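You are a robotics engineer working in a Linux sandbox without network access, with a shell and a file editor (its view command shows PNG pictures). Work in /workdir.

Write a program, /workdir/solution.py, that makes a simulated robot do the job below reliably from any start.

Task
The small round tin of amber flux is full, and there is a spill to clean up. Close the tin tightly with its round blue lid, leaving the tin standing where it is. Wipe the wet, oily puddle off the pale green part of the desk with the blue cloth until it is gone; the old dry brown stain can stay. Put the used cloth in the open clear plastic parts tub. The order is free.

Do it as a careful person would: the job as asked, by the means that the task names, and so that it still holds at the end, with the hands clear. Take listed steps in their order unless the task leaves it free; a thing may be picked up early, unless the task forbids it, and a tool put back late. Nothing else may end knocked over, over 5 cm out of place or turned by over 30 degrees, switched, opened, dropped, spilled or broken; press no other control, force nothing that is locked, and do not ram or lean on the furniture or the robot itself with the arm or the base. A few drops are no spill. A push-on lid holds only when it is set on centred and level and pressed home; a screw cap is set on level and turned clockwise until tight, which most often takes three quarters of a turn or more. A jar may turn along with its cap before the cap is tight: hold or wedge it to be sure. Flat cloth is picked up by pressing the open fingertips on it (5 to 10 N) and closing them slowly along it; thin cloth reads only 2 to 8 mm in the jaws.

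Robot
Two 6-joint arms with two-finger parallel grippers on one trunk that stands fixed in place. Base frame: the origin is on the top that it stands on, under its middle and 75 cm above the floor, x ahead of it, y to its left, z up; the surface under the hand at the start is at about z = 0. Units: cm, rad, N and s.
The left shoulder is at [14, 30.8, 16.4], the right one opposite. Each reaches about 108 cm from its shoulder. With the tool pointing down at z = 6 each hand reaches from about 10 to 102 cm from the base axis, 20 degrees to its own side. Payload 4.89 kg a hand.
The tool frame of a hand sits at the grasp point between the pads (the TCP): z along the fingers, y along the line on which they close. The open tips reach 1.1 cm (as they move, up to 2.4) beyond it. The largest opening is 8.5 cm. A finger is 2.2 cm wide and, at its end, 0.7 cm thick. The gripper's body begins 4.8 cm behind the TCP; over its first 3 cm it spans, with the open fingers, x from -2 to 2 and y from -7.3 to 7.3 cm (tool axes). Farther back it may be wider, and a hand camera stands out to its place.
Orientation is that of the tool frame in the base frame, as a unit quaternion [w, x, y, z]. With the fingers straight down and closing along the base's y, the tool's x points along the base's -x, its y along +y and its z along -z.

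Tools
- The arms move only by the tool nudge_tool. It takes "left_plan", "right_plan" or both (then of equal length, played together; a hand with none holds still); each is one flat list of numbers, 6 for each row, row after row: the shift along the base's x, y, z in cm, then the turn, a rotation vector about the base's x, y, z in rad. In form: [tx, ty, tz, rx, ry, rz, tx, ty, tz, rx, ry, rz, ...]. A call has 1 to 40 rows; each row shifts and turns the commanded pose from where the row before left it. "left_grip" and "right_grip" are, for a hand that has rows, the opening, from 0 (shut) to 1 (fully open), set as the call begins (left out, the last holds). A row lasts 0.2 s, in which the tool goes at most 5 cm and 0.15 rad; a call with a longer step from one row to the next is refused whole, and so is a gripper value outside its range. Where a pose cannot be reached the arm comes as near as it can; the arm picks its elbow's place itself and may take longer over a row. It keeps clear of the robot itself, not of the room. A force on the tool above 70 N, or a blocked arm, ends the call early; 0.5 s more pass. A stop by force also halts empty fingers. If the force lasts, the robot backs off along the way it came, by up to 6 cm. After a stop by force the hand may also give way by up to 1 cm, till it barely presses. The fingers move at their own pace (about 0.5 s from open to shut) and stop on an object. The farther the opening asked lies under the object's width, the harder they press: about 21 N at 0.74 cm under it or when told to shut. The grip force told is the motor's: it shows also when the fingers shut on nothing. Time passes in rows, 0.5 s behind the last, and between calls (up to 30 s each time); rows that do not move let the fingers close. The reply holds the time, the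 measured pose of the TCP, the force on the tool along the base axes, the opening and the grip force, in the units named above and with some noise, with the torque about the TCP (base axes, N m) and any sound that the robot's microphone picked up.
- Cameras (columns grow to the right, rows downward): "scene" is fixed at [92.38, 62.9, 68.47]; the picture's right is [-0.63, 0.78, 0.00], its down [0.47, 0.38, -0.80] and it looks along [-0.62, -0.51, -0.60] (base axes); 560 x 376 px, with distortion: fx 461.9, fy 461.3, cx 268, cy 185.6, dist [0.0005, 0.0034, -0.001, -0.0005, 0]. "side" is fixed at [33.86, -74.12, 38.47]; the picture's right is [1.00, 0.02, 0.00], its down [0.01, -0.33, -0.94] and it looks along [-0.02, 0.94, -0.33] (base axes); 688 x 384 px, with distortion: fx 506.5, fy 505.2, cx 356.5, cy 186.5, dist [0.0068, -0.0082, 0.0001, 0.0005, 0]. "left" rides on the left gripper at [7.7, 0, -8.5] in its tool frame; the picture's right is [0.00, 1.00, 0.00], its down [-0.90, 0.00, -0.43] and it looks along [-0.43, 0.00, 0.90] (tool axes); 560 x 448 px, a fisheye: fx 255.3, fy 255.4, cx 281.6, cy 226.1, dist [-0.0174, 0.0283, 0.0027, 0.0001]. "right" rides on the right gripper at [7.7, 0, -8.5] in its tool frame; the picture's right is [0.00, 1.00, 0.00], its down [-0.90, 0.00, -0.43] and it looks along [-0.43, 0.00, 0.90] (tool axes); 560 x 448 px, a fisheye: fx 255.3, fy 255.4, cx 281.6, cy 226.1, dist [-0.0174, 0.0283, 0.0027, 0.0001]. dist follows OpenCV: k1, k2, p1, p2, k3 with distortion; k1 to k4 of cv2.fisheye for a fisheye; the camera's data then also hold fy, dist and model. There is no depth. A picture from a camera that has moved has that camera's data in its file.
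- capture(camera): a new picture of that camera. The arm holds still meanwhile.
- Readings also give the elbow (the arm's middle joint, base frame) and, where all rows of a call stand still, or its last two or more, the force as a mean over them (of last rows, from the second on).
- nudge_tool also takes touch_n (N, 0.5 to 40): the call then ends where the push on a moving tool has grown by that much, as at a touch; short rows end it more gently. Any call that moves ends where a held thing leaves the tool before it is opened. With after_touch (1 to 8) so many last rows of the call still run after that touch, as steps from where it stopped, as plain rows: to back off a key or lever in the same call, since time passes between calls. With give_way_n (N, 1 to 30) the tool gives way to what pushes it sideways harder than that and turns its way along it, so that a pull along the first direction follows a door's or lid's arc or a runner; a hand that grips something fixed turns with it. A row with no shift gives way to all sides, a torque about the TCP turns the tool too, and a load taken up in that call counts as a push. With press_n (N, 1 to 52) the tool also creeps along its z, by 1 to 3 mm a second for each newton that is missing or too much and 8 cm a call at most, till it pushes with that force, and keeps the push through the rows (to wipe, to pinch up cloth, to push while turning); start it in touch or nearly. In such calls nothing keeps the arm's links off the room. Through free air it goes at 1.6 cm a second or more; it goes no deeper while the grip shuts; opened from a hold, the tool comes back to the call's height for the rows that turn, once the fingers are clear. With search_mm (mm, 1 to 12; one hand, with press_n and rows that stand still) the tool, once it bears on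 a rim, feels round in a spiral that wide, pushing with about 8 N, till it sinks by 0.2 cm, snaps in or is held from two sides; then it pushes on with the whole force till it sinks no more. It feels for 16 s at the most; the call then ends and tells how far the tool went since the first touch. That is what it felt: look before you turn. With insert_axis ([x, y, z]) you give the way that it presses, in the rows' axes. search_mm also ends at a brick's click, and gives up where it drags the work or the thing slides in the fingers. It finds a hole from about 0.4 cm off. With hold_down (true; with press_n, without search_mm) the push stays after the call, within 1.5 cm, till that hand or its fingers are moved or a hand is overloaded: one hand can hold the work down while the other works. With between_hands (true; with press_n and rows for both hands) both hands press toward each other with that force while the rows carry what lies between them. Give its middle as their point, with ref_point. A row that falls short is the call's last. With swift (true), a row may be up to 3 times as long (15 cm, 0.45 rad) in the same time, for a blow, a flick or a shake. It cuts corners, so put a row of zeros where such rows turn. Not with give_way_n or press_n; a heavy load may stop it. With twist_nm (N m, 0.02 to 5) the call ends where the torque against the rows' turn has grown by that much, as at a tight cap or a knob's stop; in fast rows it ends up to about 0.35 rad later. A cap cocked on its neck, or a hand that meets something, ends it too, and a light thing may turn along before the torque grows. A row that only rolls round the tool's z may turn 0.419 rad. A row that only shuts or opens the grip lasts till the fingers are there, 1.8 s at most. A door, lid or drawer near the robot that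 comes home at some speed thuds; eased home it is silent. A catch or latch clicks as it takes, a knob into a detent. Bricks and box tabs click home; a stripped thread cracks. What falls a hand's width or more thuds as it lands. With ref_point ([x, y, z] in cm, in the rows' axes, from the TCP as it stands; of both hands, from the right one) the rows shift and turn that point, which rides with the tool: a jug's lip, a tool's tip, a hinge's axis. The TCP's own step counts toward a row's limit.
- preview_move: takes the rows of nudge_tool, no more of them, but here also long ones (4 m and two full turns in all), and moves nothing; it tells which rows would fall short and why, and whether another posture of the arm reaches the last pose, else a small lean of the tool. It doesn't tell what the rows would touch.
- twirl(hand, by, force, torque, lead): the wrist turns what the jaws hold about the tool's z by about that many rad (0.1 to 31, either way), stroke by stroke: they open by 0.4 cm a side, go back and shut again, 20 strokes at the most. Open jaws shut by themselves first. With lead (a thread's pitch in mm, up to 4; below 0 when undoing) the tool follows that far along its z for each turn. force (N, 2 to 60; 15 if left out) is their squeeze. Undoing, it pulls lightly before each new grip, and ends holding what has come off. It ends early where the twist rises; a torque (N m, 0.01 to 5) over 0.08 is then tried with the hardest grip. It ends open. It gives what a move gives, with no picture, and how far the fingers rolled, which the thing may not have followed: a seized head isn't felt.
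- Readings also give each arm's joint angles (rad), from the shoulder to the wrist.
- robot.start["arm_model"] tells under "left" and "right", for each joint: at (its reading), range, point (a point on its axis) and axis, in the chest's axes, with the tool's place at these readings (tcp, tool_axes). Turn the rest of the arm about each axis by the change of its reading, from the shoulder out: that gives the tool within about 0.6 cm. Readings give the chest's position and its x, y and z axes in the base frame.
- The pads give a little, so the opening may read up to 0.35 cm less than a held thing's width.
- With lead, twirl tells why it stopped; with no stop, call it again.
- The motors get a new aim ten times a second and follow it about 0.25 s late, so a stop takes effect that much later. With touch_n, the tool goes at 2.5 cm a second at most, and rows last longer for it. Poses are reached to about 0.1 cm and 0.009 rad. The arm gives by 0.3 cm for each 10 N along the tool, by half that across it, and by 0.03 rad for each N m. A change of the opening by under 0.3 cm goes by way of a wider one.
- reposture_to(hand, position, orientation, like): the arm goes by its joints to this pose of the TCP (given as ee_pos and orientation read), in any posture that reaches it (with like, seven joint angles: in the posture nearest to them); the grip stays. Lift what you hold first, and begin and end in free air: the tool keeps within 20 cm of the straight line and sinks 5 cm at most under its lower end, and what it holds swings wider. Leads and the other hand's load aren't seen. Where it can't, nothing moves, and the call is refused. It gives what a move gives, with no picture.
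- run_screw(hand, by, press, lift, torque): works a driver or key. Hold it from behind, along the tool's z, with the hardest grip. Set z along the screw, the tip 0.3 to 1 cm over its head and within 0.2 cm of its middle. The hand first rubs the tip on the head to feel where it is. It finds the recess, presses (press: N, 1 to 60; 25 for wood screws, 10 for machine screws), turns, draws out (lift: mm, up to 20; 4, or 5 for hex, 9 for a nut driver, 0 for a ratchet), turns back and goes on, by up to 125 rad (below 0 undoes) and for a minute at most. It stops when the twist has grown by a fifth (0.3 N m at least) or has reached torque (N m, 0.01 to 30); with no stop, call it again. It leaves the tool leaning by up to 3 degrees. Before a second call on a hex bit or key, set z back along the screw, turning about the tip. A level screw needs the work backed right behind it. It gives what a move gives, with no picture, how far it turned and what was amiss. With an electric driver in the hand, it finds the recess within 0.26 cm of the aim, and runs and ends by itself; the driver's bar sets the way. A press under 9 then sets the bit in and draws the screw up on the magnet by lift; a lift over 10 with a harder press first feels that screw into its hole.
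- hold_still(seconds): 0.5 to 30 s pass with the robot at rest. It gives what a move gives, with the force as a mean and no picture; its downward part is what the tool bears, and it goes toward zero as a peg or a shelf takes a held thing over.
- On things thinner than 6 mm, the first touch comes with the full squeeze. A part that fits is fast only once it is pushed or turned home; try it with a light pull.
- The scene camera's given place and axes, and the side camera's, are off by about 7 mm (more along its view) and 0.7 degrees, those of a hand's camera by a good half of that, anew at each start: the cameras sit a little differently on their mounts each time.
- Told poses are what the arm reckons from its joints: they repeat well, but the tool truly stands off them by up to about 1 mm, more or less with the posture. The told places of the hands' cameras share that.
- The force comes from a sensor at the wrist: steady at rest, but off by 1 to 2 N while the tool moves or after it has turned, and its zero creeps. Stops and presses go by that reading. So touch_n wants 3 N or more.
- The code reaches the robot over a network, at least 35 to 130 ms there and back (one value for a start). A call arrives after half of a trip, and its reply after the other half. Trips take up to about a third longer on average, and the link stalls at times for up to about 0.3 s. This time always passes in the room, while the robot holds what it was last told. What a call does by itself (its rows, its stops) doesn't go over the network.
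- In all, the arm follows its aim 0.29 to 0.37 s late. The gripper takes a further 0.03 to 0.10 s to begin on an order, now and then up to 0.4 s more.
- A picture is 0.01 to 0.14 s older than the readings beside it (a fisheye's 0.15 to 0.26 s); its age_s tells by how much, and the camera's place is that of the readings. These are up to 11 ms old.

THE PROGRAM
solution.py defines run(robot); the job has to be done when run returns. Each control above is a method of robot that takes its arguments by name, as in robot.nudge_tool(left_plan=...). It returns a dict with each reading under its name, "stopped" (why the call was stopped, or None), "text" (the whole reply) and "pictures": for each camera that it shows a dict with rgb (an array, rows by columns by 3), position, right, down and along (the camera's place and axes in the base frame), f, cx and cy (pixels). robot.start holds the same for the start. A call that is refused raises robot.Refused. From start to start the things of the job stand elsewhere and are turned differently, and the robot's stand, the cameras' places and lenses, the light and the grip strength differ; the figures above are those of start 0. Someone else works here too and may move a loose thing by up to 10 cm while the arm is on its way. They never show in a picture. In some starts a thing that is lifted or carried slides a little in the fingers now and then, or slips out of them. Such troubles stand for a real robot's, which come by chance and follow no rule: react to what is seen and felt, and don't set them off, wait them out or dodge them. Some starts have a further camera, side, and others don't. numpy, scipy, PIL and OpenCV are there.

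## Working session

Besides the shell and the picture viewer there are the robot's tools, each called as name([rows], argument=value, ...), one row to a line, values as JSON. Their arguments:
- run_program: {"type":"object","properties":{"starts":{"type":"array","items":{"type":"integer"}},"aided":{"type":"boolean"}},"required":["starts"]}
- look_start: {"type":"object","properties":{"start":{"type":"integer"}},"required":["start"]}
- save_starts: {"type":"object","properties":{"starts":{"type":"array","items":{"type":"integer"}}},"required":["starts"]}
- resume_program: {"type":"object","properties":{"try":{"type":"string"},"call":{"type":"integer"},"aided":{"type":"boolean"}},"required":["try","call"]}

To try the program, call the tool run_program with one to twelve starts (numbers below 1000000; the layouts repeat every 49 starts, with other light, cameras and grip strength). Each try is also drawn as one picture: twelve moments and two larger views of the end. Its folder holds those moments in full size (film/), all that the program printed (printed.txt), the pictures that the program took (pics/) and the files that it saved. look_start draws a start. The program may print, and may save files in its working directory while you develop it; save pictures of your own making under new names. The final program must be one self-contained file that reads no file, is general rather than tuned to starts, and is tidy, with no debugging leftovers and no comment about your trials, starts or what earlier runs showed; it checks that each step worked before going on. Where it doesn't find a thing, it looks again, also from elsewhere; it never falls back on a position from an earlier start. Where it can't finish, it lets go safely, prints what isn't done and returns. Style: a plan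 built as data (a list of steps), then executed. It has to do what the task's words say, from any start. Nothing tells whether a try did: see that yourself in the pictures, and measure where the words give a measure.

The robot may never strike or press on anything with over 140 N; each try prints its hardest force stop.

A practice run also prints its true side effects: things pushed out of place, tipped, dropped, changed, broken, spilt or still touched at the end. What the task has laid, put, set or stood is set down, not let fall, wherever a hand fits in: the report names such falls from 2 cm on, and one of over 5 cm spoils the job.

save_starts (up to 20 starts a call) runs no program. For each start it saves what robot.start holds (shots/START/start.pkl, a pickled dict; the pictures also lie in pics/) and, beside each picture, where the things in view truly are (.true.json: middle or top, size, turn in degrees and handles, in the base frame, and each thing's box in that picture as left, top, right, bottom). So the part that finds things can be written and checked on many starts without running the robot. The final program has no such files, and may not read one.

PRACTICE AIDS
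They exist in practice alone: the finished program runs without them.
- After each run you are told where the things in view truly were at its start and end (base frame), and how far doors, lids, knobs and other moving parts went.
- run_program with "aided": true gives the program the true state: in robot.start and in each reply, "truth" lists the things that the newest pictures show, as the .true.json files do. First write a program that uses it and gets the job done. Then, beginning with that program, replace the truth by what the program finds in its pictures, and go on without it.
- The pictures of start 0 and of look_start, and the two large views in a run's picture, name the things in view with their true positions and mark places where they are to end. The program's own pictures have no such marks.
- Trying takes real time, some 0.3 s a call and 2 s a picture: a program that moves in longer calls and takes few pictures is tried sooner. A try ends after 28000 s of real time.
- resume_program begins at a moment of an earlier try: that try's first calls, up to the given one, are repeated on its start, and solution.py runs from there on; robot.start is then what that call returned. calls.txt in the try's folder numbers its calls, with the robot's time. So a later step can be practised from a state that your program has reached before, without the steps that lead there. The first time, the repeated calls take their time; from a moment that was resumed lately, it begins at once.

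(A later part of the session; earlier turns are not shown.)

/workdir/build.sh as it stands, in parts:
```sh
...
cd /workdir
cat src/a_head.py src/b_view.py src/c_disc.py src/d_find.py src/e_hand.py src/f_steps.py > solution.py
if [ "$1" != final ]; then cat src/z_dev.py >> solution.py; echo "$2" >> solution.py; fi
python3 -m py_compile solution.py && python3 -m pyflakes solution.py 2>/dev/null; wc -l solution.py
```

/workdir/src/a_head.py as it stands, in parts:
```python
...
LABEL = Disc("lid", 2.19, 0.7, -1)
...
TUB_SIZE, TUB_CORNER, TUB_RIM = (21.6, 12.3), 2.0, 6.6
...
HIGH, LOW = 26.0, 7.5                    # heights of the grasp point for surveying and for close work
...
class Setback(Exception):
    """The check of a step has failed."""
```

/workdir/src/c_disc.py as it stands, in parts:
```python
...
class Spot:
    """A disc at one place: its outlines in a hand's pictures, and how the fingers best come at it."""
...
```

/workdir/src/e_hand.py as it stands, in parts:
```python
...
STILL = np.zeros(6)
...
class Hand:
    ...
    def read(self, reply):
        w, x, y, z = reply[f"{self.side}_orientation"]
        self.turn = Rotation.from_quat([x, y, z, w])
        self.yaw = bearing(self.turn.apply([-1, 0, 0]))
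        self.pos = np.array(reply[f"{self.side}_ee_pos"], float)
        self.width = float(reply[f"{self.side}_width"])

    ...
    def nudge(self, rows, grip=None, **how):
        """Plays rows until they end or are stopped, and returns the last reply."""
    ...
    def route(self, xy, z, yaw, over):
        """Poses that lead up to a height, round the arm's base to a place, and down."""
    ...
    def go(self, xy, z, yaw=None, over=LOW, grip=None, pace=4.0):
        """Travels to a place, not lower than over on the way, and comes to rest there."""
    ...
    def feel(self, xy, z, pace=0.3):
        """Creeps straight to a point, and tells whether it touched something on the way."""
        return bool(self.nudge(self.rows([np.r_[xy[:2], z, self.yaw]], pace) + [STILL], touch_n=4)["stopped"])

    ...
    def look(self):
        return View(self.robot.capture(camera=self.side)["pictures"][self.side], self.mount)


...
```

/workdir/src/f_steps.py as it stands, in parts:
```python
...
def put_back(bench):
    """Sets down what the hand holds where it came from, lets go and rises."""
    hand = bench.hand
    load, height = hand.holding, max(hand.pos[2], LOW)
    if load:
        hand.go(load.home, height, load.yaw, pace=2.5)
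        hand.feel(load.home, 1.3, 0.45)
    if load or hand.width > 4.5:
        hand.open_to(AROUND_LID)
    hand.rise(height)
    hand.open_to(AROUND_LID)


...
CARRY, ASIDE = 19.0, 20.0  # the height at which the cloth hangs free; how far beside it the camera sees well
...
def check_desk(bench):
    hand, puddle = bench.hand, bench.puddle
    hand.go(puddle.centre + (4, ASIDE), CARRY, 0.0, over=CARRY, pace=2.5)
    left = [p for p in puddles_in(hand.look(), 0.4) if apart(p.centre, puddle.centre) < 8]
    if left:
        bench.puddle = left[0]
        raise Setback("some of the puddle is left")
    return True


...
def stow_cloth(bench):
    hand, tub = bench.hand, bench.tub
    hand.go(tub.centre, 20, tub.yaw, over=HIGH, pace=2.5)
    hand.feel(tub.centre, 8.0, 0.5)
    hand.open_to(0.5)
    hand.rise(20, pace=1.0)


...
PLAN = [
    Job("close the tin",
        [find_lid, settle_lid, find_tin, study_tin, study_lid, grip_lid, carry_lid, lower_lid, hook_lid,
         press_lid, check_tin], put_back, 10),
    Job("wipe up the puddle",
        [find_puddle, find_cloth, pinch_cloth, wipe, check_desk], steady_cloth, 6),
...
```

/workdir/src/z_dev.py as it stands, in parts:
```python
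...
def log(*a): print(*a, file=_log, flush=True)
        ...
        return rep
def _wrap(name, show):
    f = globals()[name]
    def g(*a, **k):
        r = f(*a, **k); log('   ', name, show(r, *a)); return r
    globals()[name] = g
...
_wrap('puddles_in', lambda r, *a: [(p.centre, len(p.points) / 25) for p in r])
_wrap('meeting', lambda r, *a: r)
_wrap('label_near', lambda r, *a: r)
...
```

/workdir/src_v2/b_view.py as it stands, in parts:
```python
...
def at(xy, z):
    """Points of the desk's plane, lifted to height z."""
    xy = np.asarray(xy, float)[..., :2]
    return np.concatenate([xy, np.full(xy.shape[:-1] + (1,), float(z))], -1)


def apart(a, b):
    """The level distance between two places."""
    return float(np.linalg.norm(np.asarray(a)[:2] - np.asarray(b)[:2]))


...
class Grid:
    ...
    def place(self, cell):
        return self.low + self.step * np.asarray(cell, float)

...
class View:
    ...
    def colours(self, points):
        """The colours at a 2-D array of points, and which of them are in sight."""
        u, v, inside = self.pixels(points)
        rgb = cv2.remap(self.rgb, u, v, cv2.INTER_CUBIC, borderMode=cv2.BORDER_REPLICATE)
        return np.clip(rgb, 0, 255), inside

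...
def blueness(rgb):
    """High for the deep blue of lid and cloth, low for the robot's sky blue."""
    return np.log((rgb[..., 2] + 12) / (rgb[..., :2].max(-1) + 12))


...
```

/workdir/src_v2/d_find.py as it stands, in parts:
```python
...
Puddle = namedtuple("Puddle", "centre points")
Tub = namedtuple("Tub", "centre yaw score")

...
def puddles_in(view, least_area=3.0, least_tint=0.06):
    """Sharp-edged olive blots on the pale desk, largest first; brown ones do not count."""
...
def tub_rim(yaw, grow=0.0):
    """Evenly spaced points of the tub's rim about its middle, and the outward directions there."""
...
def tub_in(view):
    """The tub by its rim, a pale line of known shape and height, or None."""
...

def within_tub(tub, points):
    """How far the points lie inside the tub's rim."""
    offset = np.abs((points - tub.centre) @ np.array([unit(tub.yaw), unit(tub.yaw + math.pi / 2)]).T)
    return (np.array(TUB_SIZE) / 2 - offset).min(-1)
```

View /workdir/v/a.png

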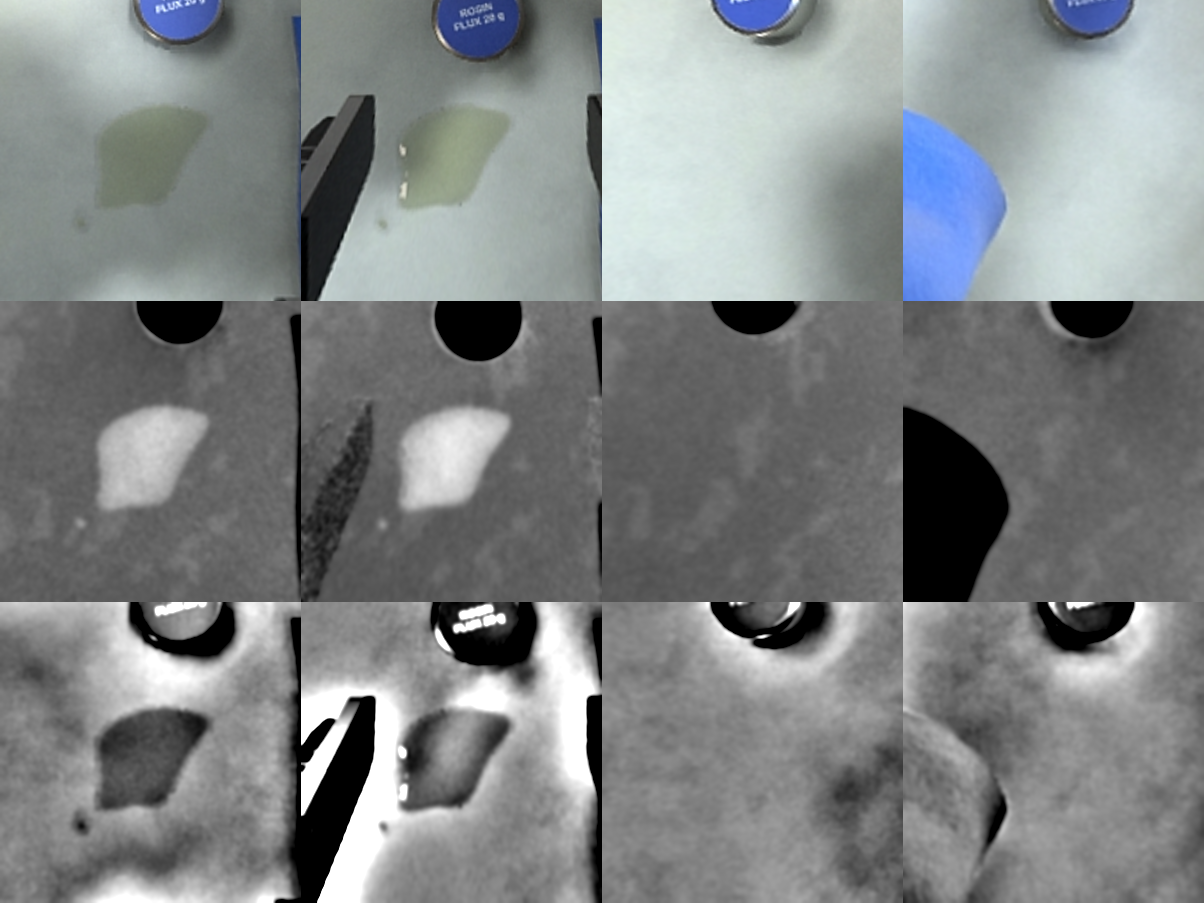

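```bash
cd /workdir; python3 - <<'EOF'
def sub(path, old, new):
    s = open(path).read()
    assert s.count(old) == 1, (path, old, s.count(old))
    open(path, 'w').write(s.replace(old, new))
f, d = 'src/f_steps.py', 'src/d_find.py'
sub(d, '''def within_tub(''', '''def rim_share(view, tub):
    """Of the part of the tub's rim that is in sight, the share that shows where it is expected."""
    points, normals = tub_rim(tub.yaw)
    across = np.linspace(-1.5, 1.5, 31)
    rgb, seen = view.colours(at(tub.centre + points[:, None] + normals[:, None] * across[:, None], TUB_RIM))
    light = ndimage.gaussian_filter1d(np.log(rgb.min(-1) + 12), 1.5, axis=1)
    ridge = (light[:, 7:-7] - np.maximum(light[:, :-14], light[:, 14:])).max(1)
    in_sight = seen.all(1) & (blueness(rgb[:, 15]) < 0.22)
    return ((ridge > 0.15) & in_sight).sum() / max(in_sight.sum(), 1)


def within_tub(''')
sub(f, '''    hand.go(puddle.centre + (4, ASIDE), CARRY, 0.0, over=CARRY, pace=2.5)
    left = [p for p in puddles_in(hand.look(), 0.4) if apart(p.centre, puddle.centre) < 8]
    if left:
        bench.puddle = left[0]
        raise Setback("some of the puddle is left")
    return True
''', '''    for offset in ((4, ASIDE), (4, -ASIDE), (16, 0)):
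        hand.go(puddle.centre + offset, CARRY, 0.0, over=CARRY, pace=2.5)
        view = hand.look()
        left = [p for p in puddles_in(view, 0.4) if apart(p.centre, puddle.centre) < 8]
        if left:
            bench.puddle = left[0]
            raise Setback("some of the puddle is left")
        rgb, seen = view.colours(at(puddle.points[None], 0))
        if seen.all() and (blueness(rgb) < 0.22).all():
            return True
    raise Setback("the wiped place could not be seen")
''')
sub(f, '''    hand = bench.hand
    for xy in ((47, 8), (47, -8), (40, 20), (55, -20)):
        hand.go(xy, HIGH, 0.0, over=CARRY, pace=2.5)
        bench.tub = tub_in(hand.look())
        if bench.tub:
            return
''', '''    hand = bench.hand
    for xy in ((47, 8), (47, -8), (40, 20), (55, -20)):
        hand.go(xy, HIGH, 0.0, over=CARRY, pace=2.5)
        tub = tub_in(hand.look())
        if tub:
            bench.tub = tub._replace(seen_twice=bench.tub is not None and apart(tub.centre, bench.tub.centre) < 1.5)
            return
''')
sub(f, '''    hand.feel(tub.centre, 8.0, 0.5)
''', '''    hand.feel(tub.centre, 8.0, 0.5)
    if not tub.seen_twice and rim_share(hand.look(), tub) < 0.65:
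        raise Setback("the tub has moved")
''')
sub(d, 'Tub = namedtuple("Tub", "centre yaw score")', 'Tub = namedtuple("Tub", "centre yaw score seen_twice", defaults=(False,))')
sub('src/z_dev.py', "_wrap('meeting'", "_wrap('rim_share', lambda r, v, t: (r, [round(_rs(v, t._replace(centre=t.centre + d)), 2) for d in ((3, 0), (-3, 0), (0, 3), (0, -3), (5, 5), (-6, 4))]))\n_wrap('meeting'")
sub('src/z_dev.py', "def _wrap(name", "_rs = rim_share\ndef _wrap(name")
EOF
./build.sh dev ""; cat > brief.sh <<'EOF'
#!/bin/bash
# brief.sh NNN : short account of each try of a batch
for d in /workdir/runs/$1_*; do echo "## $(basename $d): $(grep -c '== find_lid' $d/log.txt) tin rounds; $(grep -c snap $d/log.txt) snap; leant $(grep -c leant $d/log.txt)"
grep -E "^!!|Traceback|Error|rim_share|GOAL" $d/log.txt | cut -c1-170 | sed 's/np.float64//g'
grep "press_n': 28" $d/log.txt | cut -c1-120 | tail -2; done
EOF
chmod +x brief.sh
```

```text
1149 solution.py
```

run_program(starts=[49,22,7,16,19,53], aided=true)

```text
start 49: the program ran to its end; ended at 191 s after 100 calls; force stops 0; side effects: none; picture: runs/023_start49/film.png
truly, at the start (base frame, cm): flux tin middle [31.1, 9.6, 0.9], turned -104.0 degrees; microfibre cloth middle [45.7, 45.2, 0.3], its own corners [[56.8, 35.2, 0.3], [56.0, 55.6, 0.3], [35.4, 54.8, 0.3], [36.2, 34.4, 0.4]], 100% lying open; clear parts tub top [41.8, -13.9, 1.6], turned 125.0 degrees; black pen middle [45.7, 4.0, 0.8], turned 55.0 degrees; white power bank middle [52.9, 6.5, 1.3], turned 34.0 degrees; spare slide switch middle [47.8, -10.2, 2.0], turned 33.0 degrees; pink plastic hook middle [41.4, -3.8, 0.7], turned -120.0 degrees; black plastic cap middle [56.7, -3.7, 0.9], turned 45.0 degrees; precision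 screwdriver middle [50.8, -9.4, 0.9], turned 61.0 degrees; pink pull tab middle [40.3, -9.8, 1.8], turned -144.0 degrees; soldering iron button middle [30.4, -1.8, 4.4], slid to -0.0 (shut 0.0, open 0.1); clear parts tub middle [41.9, -13.8, 4.1], turned 125.0 degrees; cordless soldering iron middle [30.4, 0.0, 3.4], turned 90.0 degrees; patterned trimmer body middle [41.6, -14.1, 2.7], turned -169.0 degrees; flux tin lid middle [45.0, 15.0, 0.3], turned 90.0 degrees; soldering iron stand middle [30.4, -2.8, 2.0], turned 90.0 degrees
truly, at the end (base frame, cm): flux tin middle [31.3, 10.2, 0.9], turned -104.0 degrees; microfibre cloth middle [40.5, -12.6, 4.9], its own corners [[45.6, -7.5, 2.1], [41.3, -7.9, 2.4], [32.6, -14.7, 1.9], [40.7, -17.8, 5.9]], 27% lying open; clear parts tub top [41.8, -13.8, 1.6], turned 125.0 degrees; clear parts tub middle [41.8, -13.8, 4.1], turned 125.0 degrees; patterned trimmer body middle [41.6, -14.1, 2.7], turned -169.0 degrees; spare slide switch middle [47.8, -10.2, 2.0], turned 33.0 degrees; black trimmer stand middle [40.5, -19.4, 3.1], turned 125.0 degrees; pink pull tab middle [40.3, -9.8, 1.8], turned -144.0 degrees; precision screwdriver middle [50.8, -9.4, 0.9], turned 61.0 degrees; wire nippers handle middle [41.4, -19.1, 0.8], turned to 0.0 degrees (shut -10.0, open 0.0); trimmer cover middle [54.4, -17.6, 1.0], turned 57.0 degrees; wire nippers middle [38.9, -19.0, 0.9], turned 116.0 degrees; pink plastic hook middle [41.4, -3.8, 0.7], turned -120.0 degrees; wooden pry stick middle [38.9, -24.9, 1.2], turned 54.0 degrees; trimmer housing middle [49.3, -27.1, 1.0], turned 100.0 degrees; black plastic cap middle [56.7, -3.7, 0.9], turned 45.0 degrees
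truly, parts that move: soldering iron button slides from 0 (shut) to 1 (open) mm: -0 at the start, -0 to -0 on the way, -0 at the end; vise wing screw turns from 5160 (shut) to -2160 (open) degrees: -0 at the start, -0 to -0 on the way, -0 at the end; vise jaw slides from -9 (shut) to 22 (open) mm: -0 at the start, -0 to -0 on the way, -0 at the end; curved tweezers leg turns from 0 (shut) to 3 (open) degrees: -0 at the start, -0 to -0 on the way, -0 at the end; trimmer power button slides from 0 (shut) to 1 (open) mm: -0 at the start, -0 to -0 on the way, -0 at the end; cell charger spring contact slides from -1 (shut) to 2 (open) mm: -0.6 at the start, -0.6 to -0.6 on the way, -0.6 at the end; power bank button slides from 0 (shut) to 1 (open) mm: -0 at the start, -0 to -0 on the way, -0 at the end; charger button slides from 0 (shut) to 1 (open) mm: -0 at the start, -0 to -0 on the way, -0 at the end
done: close the tin
done: wipe up the puddle
done: put the cloth in the tub

start 22: the program ran to its end; ended at 294 s after 161 calls; force stops 0; side effects: none; picture: runs/023_start22/film.png
truly, at the start (base frame, cm): flux tin middle [18.6, 27.0, 0.9], turned 165.0 degrees; microfibre cloth middle [50.7, 45.2, 0.3], its own corners [[61.8, 35.2, 0.3], [61.0, 55.6, 0.3], [40.4, 54.8, 0.3], [41.2, 34.4, 0.4]], 100% lying open; clear parts tub top [46.8, -13.9, 1.6], turned 125.0 degrees; white power bank middle [57.9, 6.5, 1.3], turned 34.0 degrees; black plastic cap middle [61.7, -3.7, 0.9], turned 45.0 degrees; spare slide switch middle [52.8, -10.2, 2.0], turned 33.0 degrees; black pen middle [50.7, 4.0, 0.8], turned 55.0 degrees; precision screwdriver middle [55.8, -9.4, 0.9], turned 61.0 degrees; pink plastic hook middle [46.4, -3.8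, 0.7], turned -120.0 degrees; clear parts tub middle [46.9, -13.8, 4.1], turned 125.0 degrees; pink pull tab middle [45.3, -9.8, 1.8], turned -144.0 degrees; patterned trimmer body middle [46.6, -14.1, 2.7], turned -169.0 degrees; soldering iron button middle [35.4, -1.8, 4.4], slid to -0.0 (shut 0.0, open 0.1); cordless soldering iron middle [35.4, 0.0, 3.4], turned 90.0 degrees; flux tin lid middle [50.0, 15.0, 0.3], turned 90.0 degrees; trimmer cover middle [59.4, -17.6, 1.0], turned 57.0 degrees
truly, at the end (base frame, cm): flux tin middle [17.9, 26.8, 0.9], turned 165.0 degrees; microfibre cloth middle [47.8, -14.2, 5.2], its own corners [[55.5, -10.8, 1.9], [48.4, -7.1, 2.2], [41.5, -11.4, 2.0], [50.8, -21.0, 5.0]], 32% lying open; clear parts tub top [46.8, -13.8, 1.6], turned 125.0 degrees; clear parts tub middle [46.8, -13.8, 4.1], turned 125.0 degrees; patterned trimmer body middle [46.6, -14.1, 2.7], turned -169.0 degrees; spare slide switch middle [53.1, -9.1, 2.0], turned 27.0 degrees; black trimmer stand middle [45.5, -19.4, 3.1], turned 125.0 degrees; pink pull tab middle [45.3, -9.8, 1.8], turned -144.0 degrees; precision screwdriver middle [55.8, -9.4, 0.9], turned 61.0 degrees; trimmer power button middle [57.9, -20.1, 1.0], slid to -0.0 (shut 0.0, open 0.1); wire nippers handle middle [46.4, -19.1, 0.8], turned to 0.0 degrees (shut -10.0, open 0.0); trimmer cover middle [59.4, -17.6, 1.0], turned 57.0 degrees; wire nippers middle [43.9, -19.0, 0.9], turned 116.0 degrees; pink plastic hook middle [46.4, -3.8, 0.7], turned -120.0 degrees; black plastic cap middle [61.7, -3.7, 0.9], turned 45.0 degrees; wooden pry stick middle [43.9, -24.9, 1.2], turned 54.0 degrees
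truly, parts that move: soldering iron button slides from 0 (shut) to 1 (open) mm: -0 at the start, -0 to -0 on the way, -0 at the end; vise wing screw turns from 5160 (shut) to -2160 (open) degrees: -0 at the start, -0 to -0 on the way, -0 at the end; vise jaw slides from -9 (shut) to 22 (open) mm: -0 at the start, -0 to -0 on the way, -0 at the end; curved tweezers leg turns from 0 (shut) to 3 (open) degrees: -0 at the start, -0 to -0 on the way, -0 at the end; trimmer power button slides from 0 (shut) to 1 (open) mm: -0 at the start, -0 to -0 on the way, -0 at the end; cell charger spring contact slides from -1 (shut) to 2 (open) mm: -0.6 at the start, -0.6 to -0.6 on the way, -0.6 at the end; charger button slides from 0 (shut) to 1 (open) mm: -0 at the start, -0 to -0 on the way, -0 at the end; slide switch knob slides from 0 (shut) to 3 (open) mm: -0 at the start, -0 to -0 on the way, -0 at the end
carry_lid: the lid slipped out of the fingers
done: close the tin
done: wipe up the puddle
done: put the cloth in the tub

start 7: the program ran to its end; ended at 193 s after 100 calls; force stops 0; side effects: none; picture: runs/023_start7/film.png
truly, at the start (base frame, cm): flux tin middle [54.2, 19.2, 0.9], turned -88.0 degrees; microfibre cloth middle [45.7, 40.2, 0.3], its own corners [[56.8, 30.2, 0.3], [56.0, 50.6, 0.3], [35.4, 49.8, 0.3], [36.2, 29.4, 0.4]], 100% lying open; clear parts tub top [41.8, -18.9, 1.6], turned 125.0 degrees; white power bank middle [52.9, 1.5, 1.3], turned 34.0 degrees; black pen middle [45.7, -1.0, 0.8], turned 55.0 degrees; soldering iron button middle [30.4, -6.8, 4.4], slid to -0.0 (shut 0.0, open 0.1); pink plastic hook middle [41.4, -8.8, 0.7], turned -120.0 degrees; flux tin lid middle [45.0, 10.0, 0.3], turned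 90.0 degrees; black plastic cap middle [56.7, -8.7, 0.9], turned 45.0 degrees; spare slide switch middle [47.8, -15.2, 2.0], turned 33.0 degrees; cordless soldering iron middle [30.4, -5.0, 3.4], turned 90.0 degrees; precision screwdriver middle [50.8, -14.4, 0.9], turned 61.0 degrees; pink pull tab middle [40.3, -14.8, 1.8], turned -144.0 degrees; clear parts tub middle [41.9, -18.8, 4.1], turned 125.0 degrees; patterned trimmer body middle [41.6, -19.1, 2.7], turned -169.0 degrees; soldering iron stand middle [30.4, -7.8, 2.0], turned 90.0 degrees
truly, at the end (base frame, cm): flux tin middle [53.7, 19.2, 0.9], turned -88.0 degrees; microfibre cloth middle [42.0, -18.3, 4.9], its own corners [[51.0, -15.8, 1.9], [44.1, -15.5, 2.8], [36.9, -17.8, 3.0], [39.5, -24.0, 2.7]], 33% lying open; clear parts tub top [41.9, -18.8, 1.6], turned 125.0 degrees; clear parts tub middle [41.9, -18.8, 4.1], turned 125.0 degrees; patterned trimmer body middle [41.6, -19.1, 2.7], turned -169.0 degrees; spare slide switch middle [47.8, -15.0, 2.0], turned 30.0 degrees; black trimmer stand middle [40.5, -24.4, 3.1], turned 125.0 degrees; pink pull tab middle [40.3, -14.8, 1.8], turned -144.0 degrees; precision screwdriver middle [50.8, -14.4, 0.9], turned 61.0 degrees; wire nippers handle middle [41.4, -24.1, 0.8], turned to 0.0 degrees (shut -10.0, open 0.0); trimmer power button middle [52.9, -25.1, 1.0], slid to -0.0 (shut 0.0, open 0.1); trimmer cover middle [54.4, -22.6, 1.0], turned 57.0 degrees; wire nippers middle [38.9, -24.0, 0.9], turned 116.0 degrees; pink plastic hook middle [41.4, -8.8, 0.7], turned -120.0 degrees; wooden pry stick middle [38.9, -29.9, 1.2], turned 54.0 degrees; trimmer housing middle [49.3, -32.1, 1.0], turned 100.0 degrees
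truly, parts that move: soldering iron button slides from 0 (shut) to 1 (open) mm: -0 at the start, -0 to -0 on the way, -0 at the end; vise wing screw turns from 5160 (shut) to -2160 (open) degrees: -0 at the start, -0 to -0 on the way, -0 at the end; curved tweezers leg turns from 0 (shut) to 3 (open) degrees: -0 at the start, -0 to -0 on the way, -0 at the end; brass motor cam turns from 0 (shut) to 360 (open) degrees: -0 at the start, -0 to -0 on the way, -0 at the end; vise jaw slides from -9 (shut) to 22 (open) mm: -0 at the start, -0 to -0 on the way, -0 at the end; trimmer power button slides from 0 (shut) to 1 (open) mm: -0 at the start, -0 to -0 on the way, -0 at the end; cell charger spring contact slides from -1 (shut) to 2 (open) mm: -0.6 at the start, -0.6 to -0.6 on the way, -0.6 at the end; charger button slides from 0 (shut) to 1 (open) mm: -0 at the start, -0 to -0 on the way, -0 at the end
done: close the tin
done: wipe up the puddle
done: put the cloth in the tub

start 16: the program ran to its end; ended at 197 s after 99 calls; force stops 0; side effects: none; picture: runs/023_start16/film.png
truly, at the start (base frame, cm): flux tin middle [35.6, 18.4, 0.9], turned 29.0 degrees; microfibre cloth middle [45.7, 45.2, 0.3], its own corners [[56.8, 35.2, 0.3], [56.0, 55.6, 0.3], [35.4, 54.8, 0.3], [36.2, 34.4, 0.4]], 100% lying open; clear parts tub top [41.8, -13.9, 1.6], turned 125.0 degrees; black plastic cap middle [56.7, -3.7, 0.9], turned 45.0 degrees; precision screwdriver middle [50.8, -9.4, 0.9], turned 61.0 degrees; spare slide switch middle [47.8, -10.2, 2.0], turned 33.0 degrees; white power bank middle [52.9, 6.5, 1.3], turned 34.0 degrees; black pen middle [45.7, 4.0, 0.8], turned 55.0 degrees; clear parts tub middle [41.9, -13.8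, 4.1], turned 125.0 degrees; trimmer cover middle [54.4, -17.6, 1.0], turned 57.0 degrees; pink plastic hook middle [41.4, -3.8, 0.7], turned -120.0 degrees; pink pull tab middle [40.3, -9.8, 1.8], turned -144.0 degrees; patterned trimmer body middle [41.6, -14.1, 2.7], turned -169.0 degrees; trimmer power button middle [52.9, -20.1, 1.0], slid to -0.0 (shut 0.0, open 0.1); black trimmer stand middle [40.5, -19.4, 3.1], turned 125.0 degrees; wire nippers handle middle [41.4, -19.1, 0.8], turned to 0.0 degrees (shut -10.0, open 0.0)
truly, at the end (base frame, cm): flux tin middle [36.2, 18.4, 0.9], turned 28.0 degrees; microfibre cloth middle [41.7, -13.9, 4.9], its own corners [[49.6, -14.7, 1.9], [46.3, -10.1, 2.2], [36.0, -13.7, 3.6], [39.0, -19.3, 4.4]], 38% lying open; clear parts tub top [41.9, -13.9, 1.6], turned 125.0 degrees; clear parts tub middle [41.9, -13.9, 4.1], turned 125.0 degrees; patterned trimmer body middle [41.6, -14.1, 2.7], turned -169.0 degrees; black trimmer stand middle [40.5, -19.4, 3.1], turned 125.0 degrees; precision screwdriver middle [50.8, -9.4, 0.9], turned 61.0 degrees; wire nippers handle middle [41.4, -19.1, 0.8], turned to 0.0 degrees (shut -10.0, open 0.0); trimmer cover middle [54.4, -17.6, 1.0], turned 57.0 degrees; wire nippers middle [38.9, -19.0, 0.9], turned 116.0 degrees; pink plastic hook middle [41.4, -3.8, 0.7], turned -120.0 degrees; wooden pry stick middle [38.9, -24.9, 1.2], turned 54.0 degrees; trimmer housing middle [49.3, -27.1, 1.0], turned 100.0 degrees; black plastic cap middle [56.7, -3.7, 0.9], turned 45.0 degrees; wireless card middle [42.6, -27.0, 0.4], turned 71.0 degrees; curved tweezers middle [53.3, -28.7, 0.7], turned -76.0 degrees
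truly, parts that move: trimmer power button slides from 0 (shut) to 1 (open) mm: -0 at the start, -0 to -0 on the way, -0 at the end; wire nippers handle turns from -10 (shut) to 0 (open) degrees: 0 at the start, 0 to 0 on the way, 0 at the end; vise wing screw turns from 5160 (shut) to -2160 (open) degrees: -0 at the start, -0 to -0 on the way, -0 at the end; circuit board spring contact slides from -1 (shut) to 2 (open) mm: -0.3 at the start, -0.3 to -0.3 on the way, -0.3 at the end; vise jaw slides from -9 (shut) to 22 (open) mm: -0 at the start, -0 to -0 on the way, -0 at the end; curved tweezers leg turns from 0 (shut) to 3 (open) degrees: -0 at the start, -0 to -0 on the way, -0 at the end; soldering iron button slides from 0 (shut) to 1 (open) mm: -0 at the start, -0 to -0 on the way, -0 at the end; cell charger spring contact slides from -1 (shut) to 2 (open) mm: -0.6 at the start, -0.6 to -0.6 on the way, -0.6 at the end
done: close the tin
done: wipe up the puddle
done: put the cloth in the tub

start 19: the program ran to its end; ended at 188 s after 100 calls; force stops 0; side effects: none; picture: runs/023_start19/film.png
truly, at the start (base frame, cm): flux tin middle [55.8, 28.9, 0.9], turned -14.0 degrees; microfibre cloth middle [45.7, 50.2, 0.3], its own corners [[56.8, 40.2, 0.3], [56.0, 60.6, 0.3], [35.4, 59.8, 0.3], [36.2, 39.4, 0.4]], 100% lying open; clear parts tub top [41.8, -8.9, 1.6], turned 125.0 degrees; black pen middle [45.7, 9.0, 0.8], turned 55.0 degrees; white power bank middle [52.9, 11.5, 1.3], turned 34.0 degrees; spare slide switch middle [47.8, -5.2, 2.0], turned 33.0 degrees; pink plastic hook middle [41.4, 1.2, 0.7], turned -120.0 degrees; clear parts tub middle [41.9, -8.8, 4.1], turned 125.0 degrees; pink pull tab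 middle [40.3, -4.8, 1.8], turned -144.0 degrees; precision screwdriver middle [50.8, -4.4, 0.9], turned 61.0 degrees; soldering iron button middle [30.4, 3.2, 4.4], slid to -0.0 (shut 0.0, open 0.1); black plastic cap middle [56.7, 1.3, 0.9], turned 45.0 degrees; patterned trimmer body middle [41.6, -9.1, 2.7], turned -169.0 degrees; cordless soldering iron middle [30.4, 5.0, 3.4], turned 90.0 degrees; flux tin lid middle [45.0, 20.0, 0.3], turned 90.0 degrees; soldering iron stand middle [30.4, 2.2, 2.0], turned 90.0 degrees
truly, at the end (base frame, cm): flux tin middle [55.3, 28.8, 0.9], turned -12.0 degrees; microfibre cloth middle [41.6, -7.3, 4.8], its own corners [[49.4, -9.9, 2.2], [46.3, -6.2, 3.5], [36.6, -6.4, 1.9], [40.5, -15.0, 5.1]], 33% lying open; clear parts tub top [41.8, -8.8, 1.6], turned 125.0 degrees; clear parts tub middle [41.8, -8.8, 4.1], turned 125.0 degrees; patterned trimmer body middle [41.6, -9.1, 2.7], turned -169.0 degrees; spare slide switch middle [47.8, -5.2, 2.0], turned 33.0 degrees; black trimmer stand middle [40.5, -14.4, 3.1], turned 125.0 degrees; pink pull tab middle [40.3, -4.8, 1.8], turned -144.0 degrees; precision screwdriver middle [50.8, -4.4, 0.9], turned 61.0 degrees; wire nippers handle middle [41.4, -14.1, 0.8], turned to 0.0 degrees (shut -10.0, open 0.0); trimmer power button middle [52.9, -15.1, 1.0], slid to -0.0 (shut 0.0, open 0.1); trimmer cover middle [54.4, -12.6, 1.0], turned 57.0 degrees; wire nippers middle [38.9, -14.0, 0.9], turned 116.0 degrees; pink plastic hook middle [41.4, 1.2, 0.7], turned -120.0 degrees; wooden pry stick middle [38.9, -19.9, 1.2], turned 54.0 degrees; trimmer housing middle [49.3, -22.1, 1.0], turned 100.0 degrees
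truly, parts that move: soldering iron button slides from 0 (shut) to 1 (open) mm: -0 at the start, -0 to -0 on the way, -0 at the end; vise wing screw turns from 5160 (shut) to -2160 (open) degrees: -0 at the start, -0 to -0 on the way, -0 at the end; vise jaw slides from -9 (shut) to 22 (open) mm: -0 at the start, -0 to -0 on the way, -0 at the end; brass motor cam turns from 0 (shut) to 360 (open) degrees: -0 at the start, -0 to -0 on the way, -0 at the end; curved tweezers leg turns from 0 (shut) to 3 (open) degrees: -0 at the start, -0 to -0 on the way, -0 at the end; cell charger spring contact slides from -1 (shut) to 2 (open) mm: -0.6 at the start, -0.6 to -0.6 on the way, -0.6 at the end; charger button slides from 0 (shut) to 1 (open) mm: -0 at the start, -0 to -0 on the way, -0 at the end; power bank button slides from 0 (shut) to 1 (open) mm: -0 at the start, -0 to -0 on the way, -0 at the end
done: close the tin
done: wipe up the puddle
done: put the cloth in the tub

start 53: the program ran to its end; ended at 225 s after 102 calls; force stops 0; side effects: none; picture: runs/023_start53/film.png
truly, at the start (base frame, cm): flux tin middle [19.9, 27.2, 0.9], turned 77.0 degrees; microfibre cloth middle [50.7, 45.2, 0.3], its own corners [[61.8, 35.2, 0.3], [61.0, 55.6, 0.3], [40.4, 54.8, 0.3], [41.2, 34.4, 0.4]], 100% lying open; clear parts tub top [46.8, -13.9, 1.6], turned 125.0 degrees; white power bank middle [57.9, 6.5, 1.3], turned 34.0 degrees; black plastic cap middle [61.7, -3.7, 0.9], turned 45.0 degrees; black pen middle [50.7, 4.0, 0.8], turned 55.0 degrees; spare slide switch middle [52.8, -10.2, 2.0], turned 33.0 degrees; precision screwdriver middle [55.8, -9.4, 0.9], turned 61.0 degrees; pink plastic hook middle [46.4, -3.8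, 0.7], turned -120.0 degrees; clear parts tub middle [46.9, -13.8, 4.1], turned 125.0 degrees; pink pull tab middle [45.3, -9.8, 1.8], turned -144.0 degrees; cell charger plug middle [27.5, 52.7, 5.6], turned 0.0 degrees; patterned trimmer body middle [46.6, -14.1, 2.7], turned -169.0 degrees; soldering iron button middle [35.4, -1.8, 4.4], slid to -0.0 (shut 0.0, open 0.1); flux tin lid middle [50.0, 15.0, 0.3], turned 90.0 degrees; cordless soldering iron middle [35.4, 0.0, 3.4], turned 90.0 degrees
truly, at the end (base frame, cm): flux tin middle [19.3, 27.0, 0.9], turned 78.0 degrees; microfibre cloth middle [47.2, -12.8, 4.8], its own corners [[55.0, -14.5, 1.9], [48.9, -7.7, 2.4], [40.1, -17.1, 2.1], [47.4, -19.9, 4.8]], 31% lying open; clear parts tub top [46.9, -13.9, 1.6], turned 125.0 degrees; clear parts tub middle [46.9, -13.9, 4.1], turned 125.0 degrees; patterned trimmer body middle [46.6, -14.2, 2.7], turned -169.0 degrees; spare slide switch middle [52.8, -10.2, 2.0], turned 33.0 degrees; pink pull tab middle [45.3, -9.8, 1.8], turned -144.0 degrees; black trimmer stand middle [45.5, -19.4, 3.1], turned 125.0 degrees; precision screwdriver middle [55.8, -9.4, 0.9], turned 61.0 degrees; wire nippers handle middle [46.4, -19.1, 0.8], turned to 0.0 degrees (shut -10.0, open 0.0); trimmer power button middle [57.9, -20.1, 1.0], slid to -0.0 (shut 0.0, open 0.1); trimmer cover middle [59.4, -17.6, 1.0], turned 57.0 degrees; wire nippers middle [43.9, -19.0, 0.9], turned 116.0 degrees; pink plastic hook middle [46.4, -3.8, 0.7], turned -120.0 degrees; black plastic cap middle [61.7, -3.7, 0.9], turned 45.0 degrees; wooden pry stick middle [43.9, -24.9, 1.2], turned 54.0 degrees
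truly, parts that move: soldering iron button slides from 0 (shut) to 1 (open) mm: -0 at the start, -0 to -0 on the way, -0 at the end; vise wing screw turns from 5160 (shut) to -2160 (open) degrees: -0 at the start, -0 to -0 on the way, -0 at the end; vise jaw slides from -9 (shut) to 22 (open) mm: -0 at the start, -0 to -0 on the way, -0 at the end; curved tweezers leg turns from 0 (shut) to 3 (open) degrees: -0 at the start, -0 to -0 on the way, -0 at the end; cell charger spring contact slides from -1 (shut) to 2 (open) mm: -0.6 at the start, -0.6 to -0.6 on the way, -0.6 at the end; charger button slides from 0 (shut) to 1 (open) mm: -0 at the start, -0 to -0 on the way, -0 at the end; trimmer power button slides from 0 (shut) to 1 (open) mm: -0 at the start, -0 to -0 on the way, -0 at the end; purple tweezers leg turns from 0 (shut) to 9 (open) degrees: -0 at the start, -0 to -0 on the way, -0 at the end
done: close the tin
done: wipe up the puddle
done: put the cloth in the tub
```

```bash
cd /workdir; ./brief.sh 023
```

```text
## 023_start16: 1 tin rounds; 1 snap; leant 0
    GOAL [35.58 18.36  3.09] tin [35.65 18.43  1.66] Way(yaw=(0.0), run_up=-0.8, draw=1)
    rim_share ((1.0), [(0.39), (0.23), (0.39), (0.44), (0.22), (0.33)])
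60 91.5 l 12 {'press_n': 28} [36.4, 18.3, 4.11] F [-2.5, 1.7, 27.7] w 2.73 4.5  ['heard: snap']
## 023_start19: 1 tin rounds; 1 snap; leant 0
    GOAL [55.84 28.78  3.16] tin [55.84 28.82  1.67] Way(yaw=(0.0), run_up=-3.0, draw=-1)
    rim_share ((1.0), [(0.28), (0.25), (0.21), (0.39), (0.18), (0.35)])
61 91.8 l 12 {'press_n': 28} [55.3, 28.69, 4.18] F [-5.8, 0.0, 27.1] w 2.64 2.3  ['heard: snap']
## 023_start22: 2 tin rounds; 1 snap; leant 0
!! Setback the lid slipped out of the fingers
    GOAL [18.64 27.05  3.04] tin [18.59 27.05  1.61] Way(yaw=(0.5235987755982988), run_up=0.8, draw=-1)
    rim_share ((1.0), [(0.28), (0.23), (0.24), (0.38), (0.17), (0.35)])
121 185.1 r 12 {'press_n': 28} [18.04, 26.95, 4.2] F [0.7, -1.1, 25.6] w 2.48 2.3  ['heard: snap']
## 023_start49: 1 tin rounds; 1 snap; leant 0
    GOAL [31.09  9.66  3.1 ] tin [31.12  9.64  1.67] Way(yaw=(1.3089969389957472), run_up=3.0, draw=1)
    rim_share ((1.0), [(0.67), (0.22), (0.39), (0.59), (0.45), (0.4)])
61 93.5 l 12 {'press_n': 28} [31.41, 10.15, 4.1] F [-2.3, 4.4, 28.3] w 2.71 4.4  ['heard: snap']
## 023_start53: 1 tin rounds; 1 snap; leant 0
    GOAL [20.03 27.19  2.97] tin [20.04 27.29  1.61] Way(yaw=(0.5235987755982988), run_up=-3.0, draw=-1)
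    rim_share ((1.0), [(0.5), (0.12), (0.39), (0.65), (0.22), (0.25)])
62 114.7 r 12 {'press_n': 28} [19.43, 27.02, 4.15] F [-1.5, -4.2, 28.0] w 2.65 3.2  ['heard: snap']
## 023_start7: 1 tin rounds; 1 snap; leant 0
    GOAL [54.21 19.18  3.09] tin [54.27 19.19  1.68] Way(yaw=(0.0), run_up=-3.0, draw=-1)
    rim_share ((1.0), [(0.26), (0.2), (0.21), (0.24), (0.17), (0.57)])
61 93.4 l 12 {'press_n': 28} [53.73, 19.12, 4.13] F [-5.1, 1.0, 29.2] w 2.73 3.5  ['heard: snap']
```

```bash
cd /workdir; sed -i 's/rim_share(hand.look(), tub) < 0.65/rim_share(hand.look(), tub) < 0.8/' src/f_steps.py; cat >> src/z_dev.py <<'EOF'
_carry = carry_lid
_state = {'n': 0}
def _dropping(bench):
    if _state['n'] >= globals().get('_DROPS', 0): return _carry(bench)
    _state['n'] += 1
    hand, tin = bench.hand, bench.tin
    rng = np.random.default_rng(int(abs(tin.place[0]) * 1000) + _state['n'])
    bench.lid = Spot(LABEL, bench.lid.place)
    rows = hand.rows(hand.route(tin.place[:2], LOW, tin.way.yaw, LOW), 2.5)
    k = int(rng.integers(5, len(rows) + 2))
    hand.nudge(rows[:k])
    log('   DROP at', hand.pos, k, len(rows))
    hand.holding = None
    hand.nudge(rows[k:k + 3] + [STILL] * 3, 0.75)
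    raise Setback('dev drop')
_dropping.__name__ = 'carry_lid'
PLAN[0].steps[PLAN[0].steps.index(carry_lid)] = _dropping
EOF
./build.sh dev "_ONLY=[0]; _DROPS=3"; cat > drops.sh <<'EOF'
#!/bin/bash
for d in /workdir/runs/$1_*; do echo "## $(basename $d): $(grep -c '== find_lid' $d/log.txt) rounds; $(grep -c snap $d/log.txt) snap; leant $(grep -c leant $d/log.txt); $(cat $d/printed.txt | tail -1)"
awk '/TRUE flux tin lid/{l=$0} /TRUE flux tin \[/{t=$0} /DROP/{print} /^!!/{print} /== settle_lid/{print "   settle:", l, "|", t} /meeting/{print} /Traceback/{print}' $d/log.txt | sed 's/  */ /g; s/TRUE flux //g' | grep -v "dev drop" | cut -c1-150; done
EOF
chmod +x drops.sh
```

```text
1166 solution.py
```

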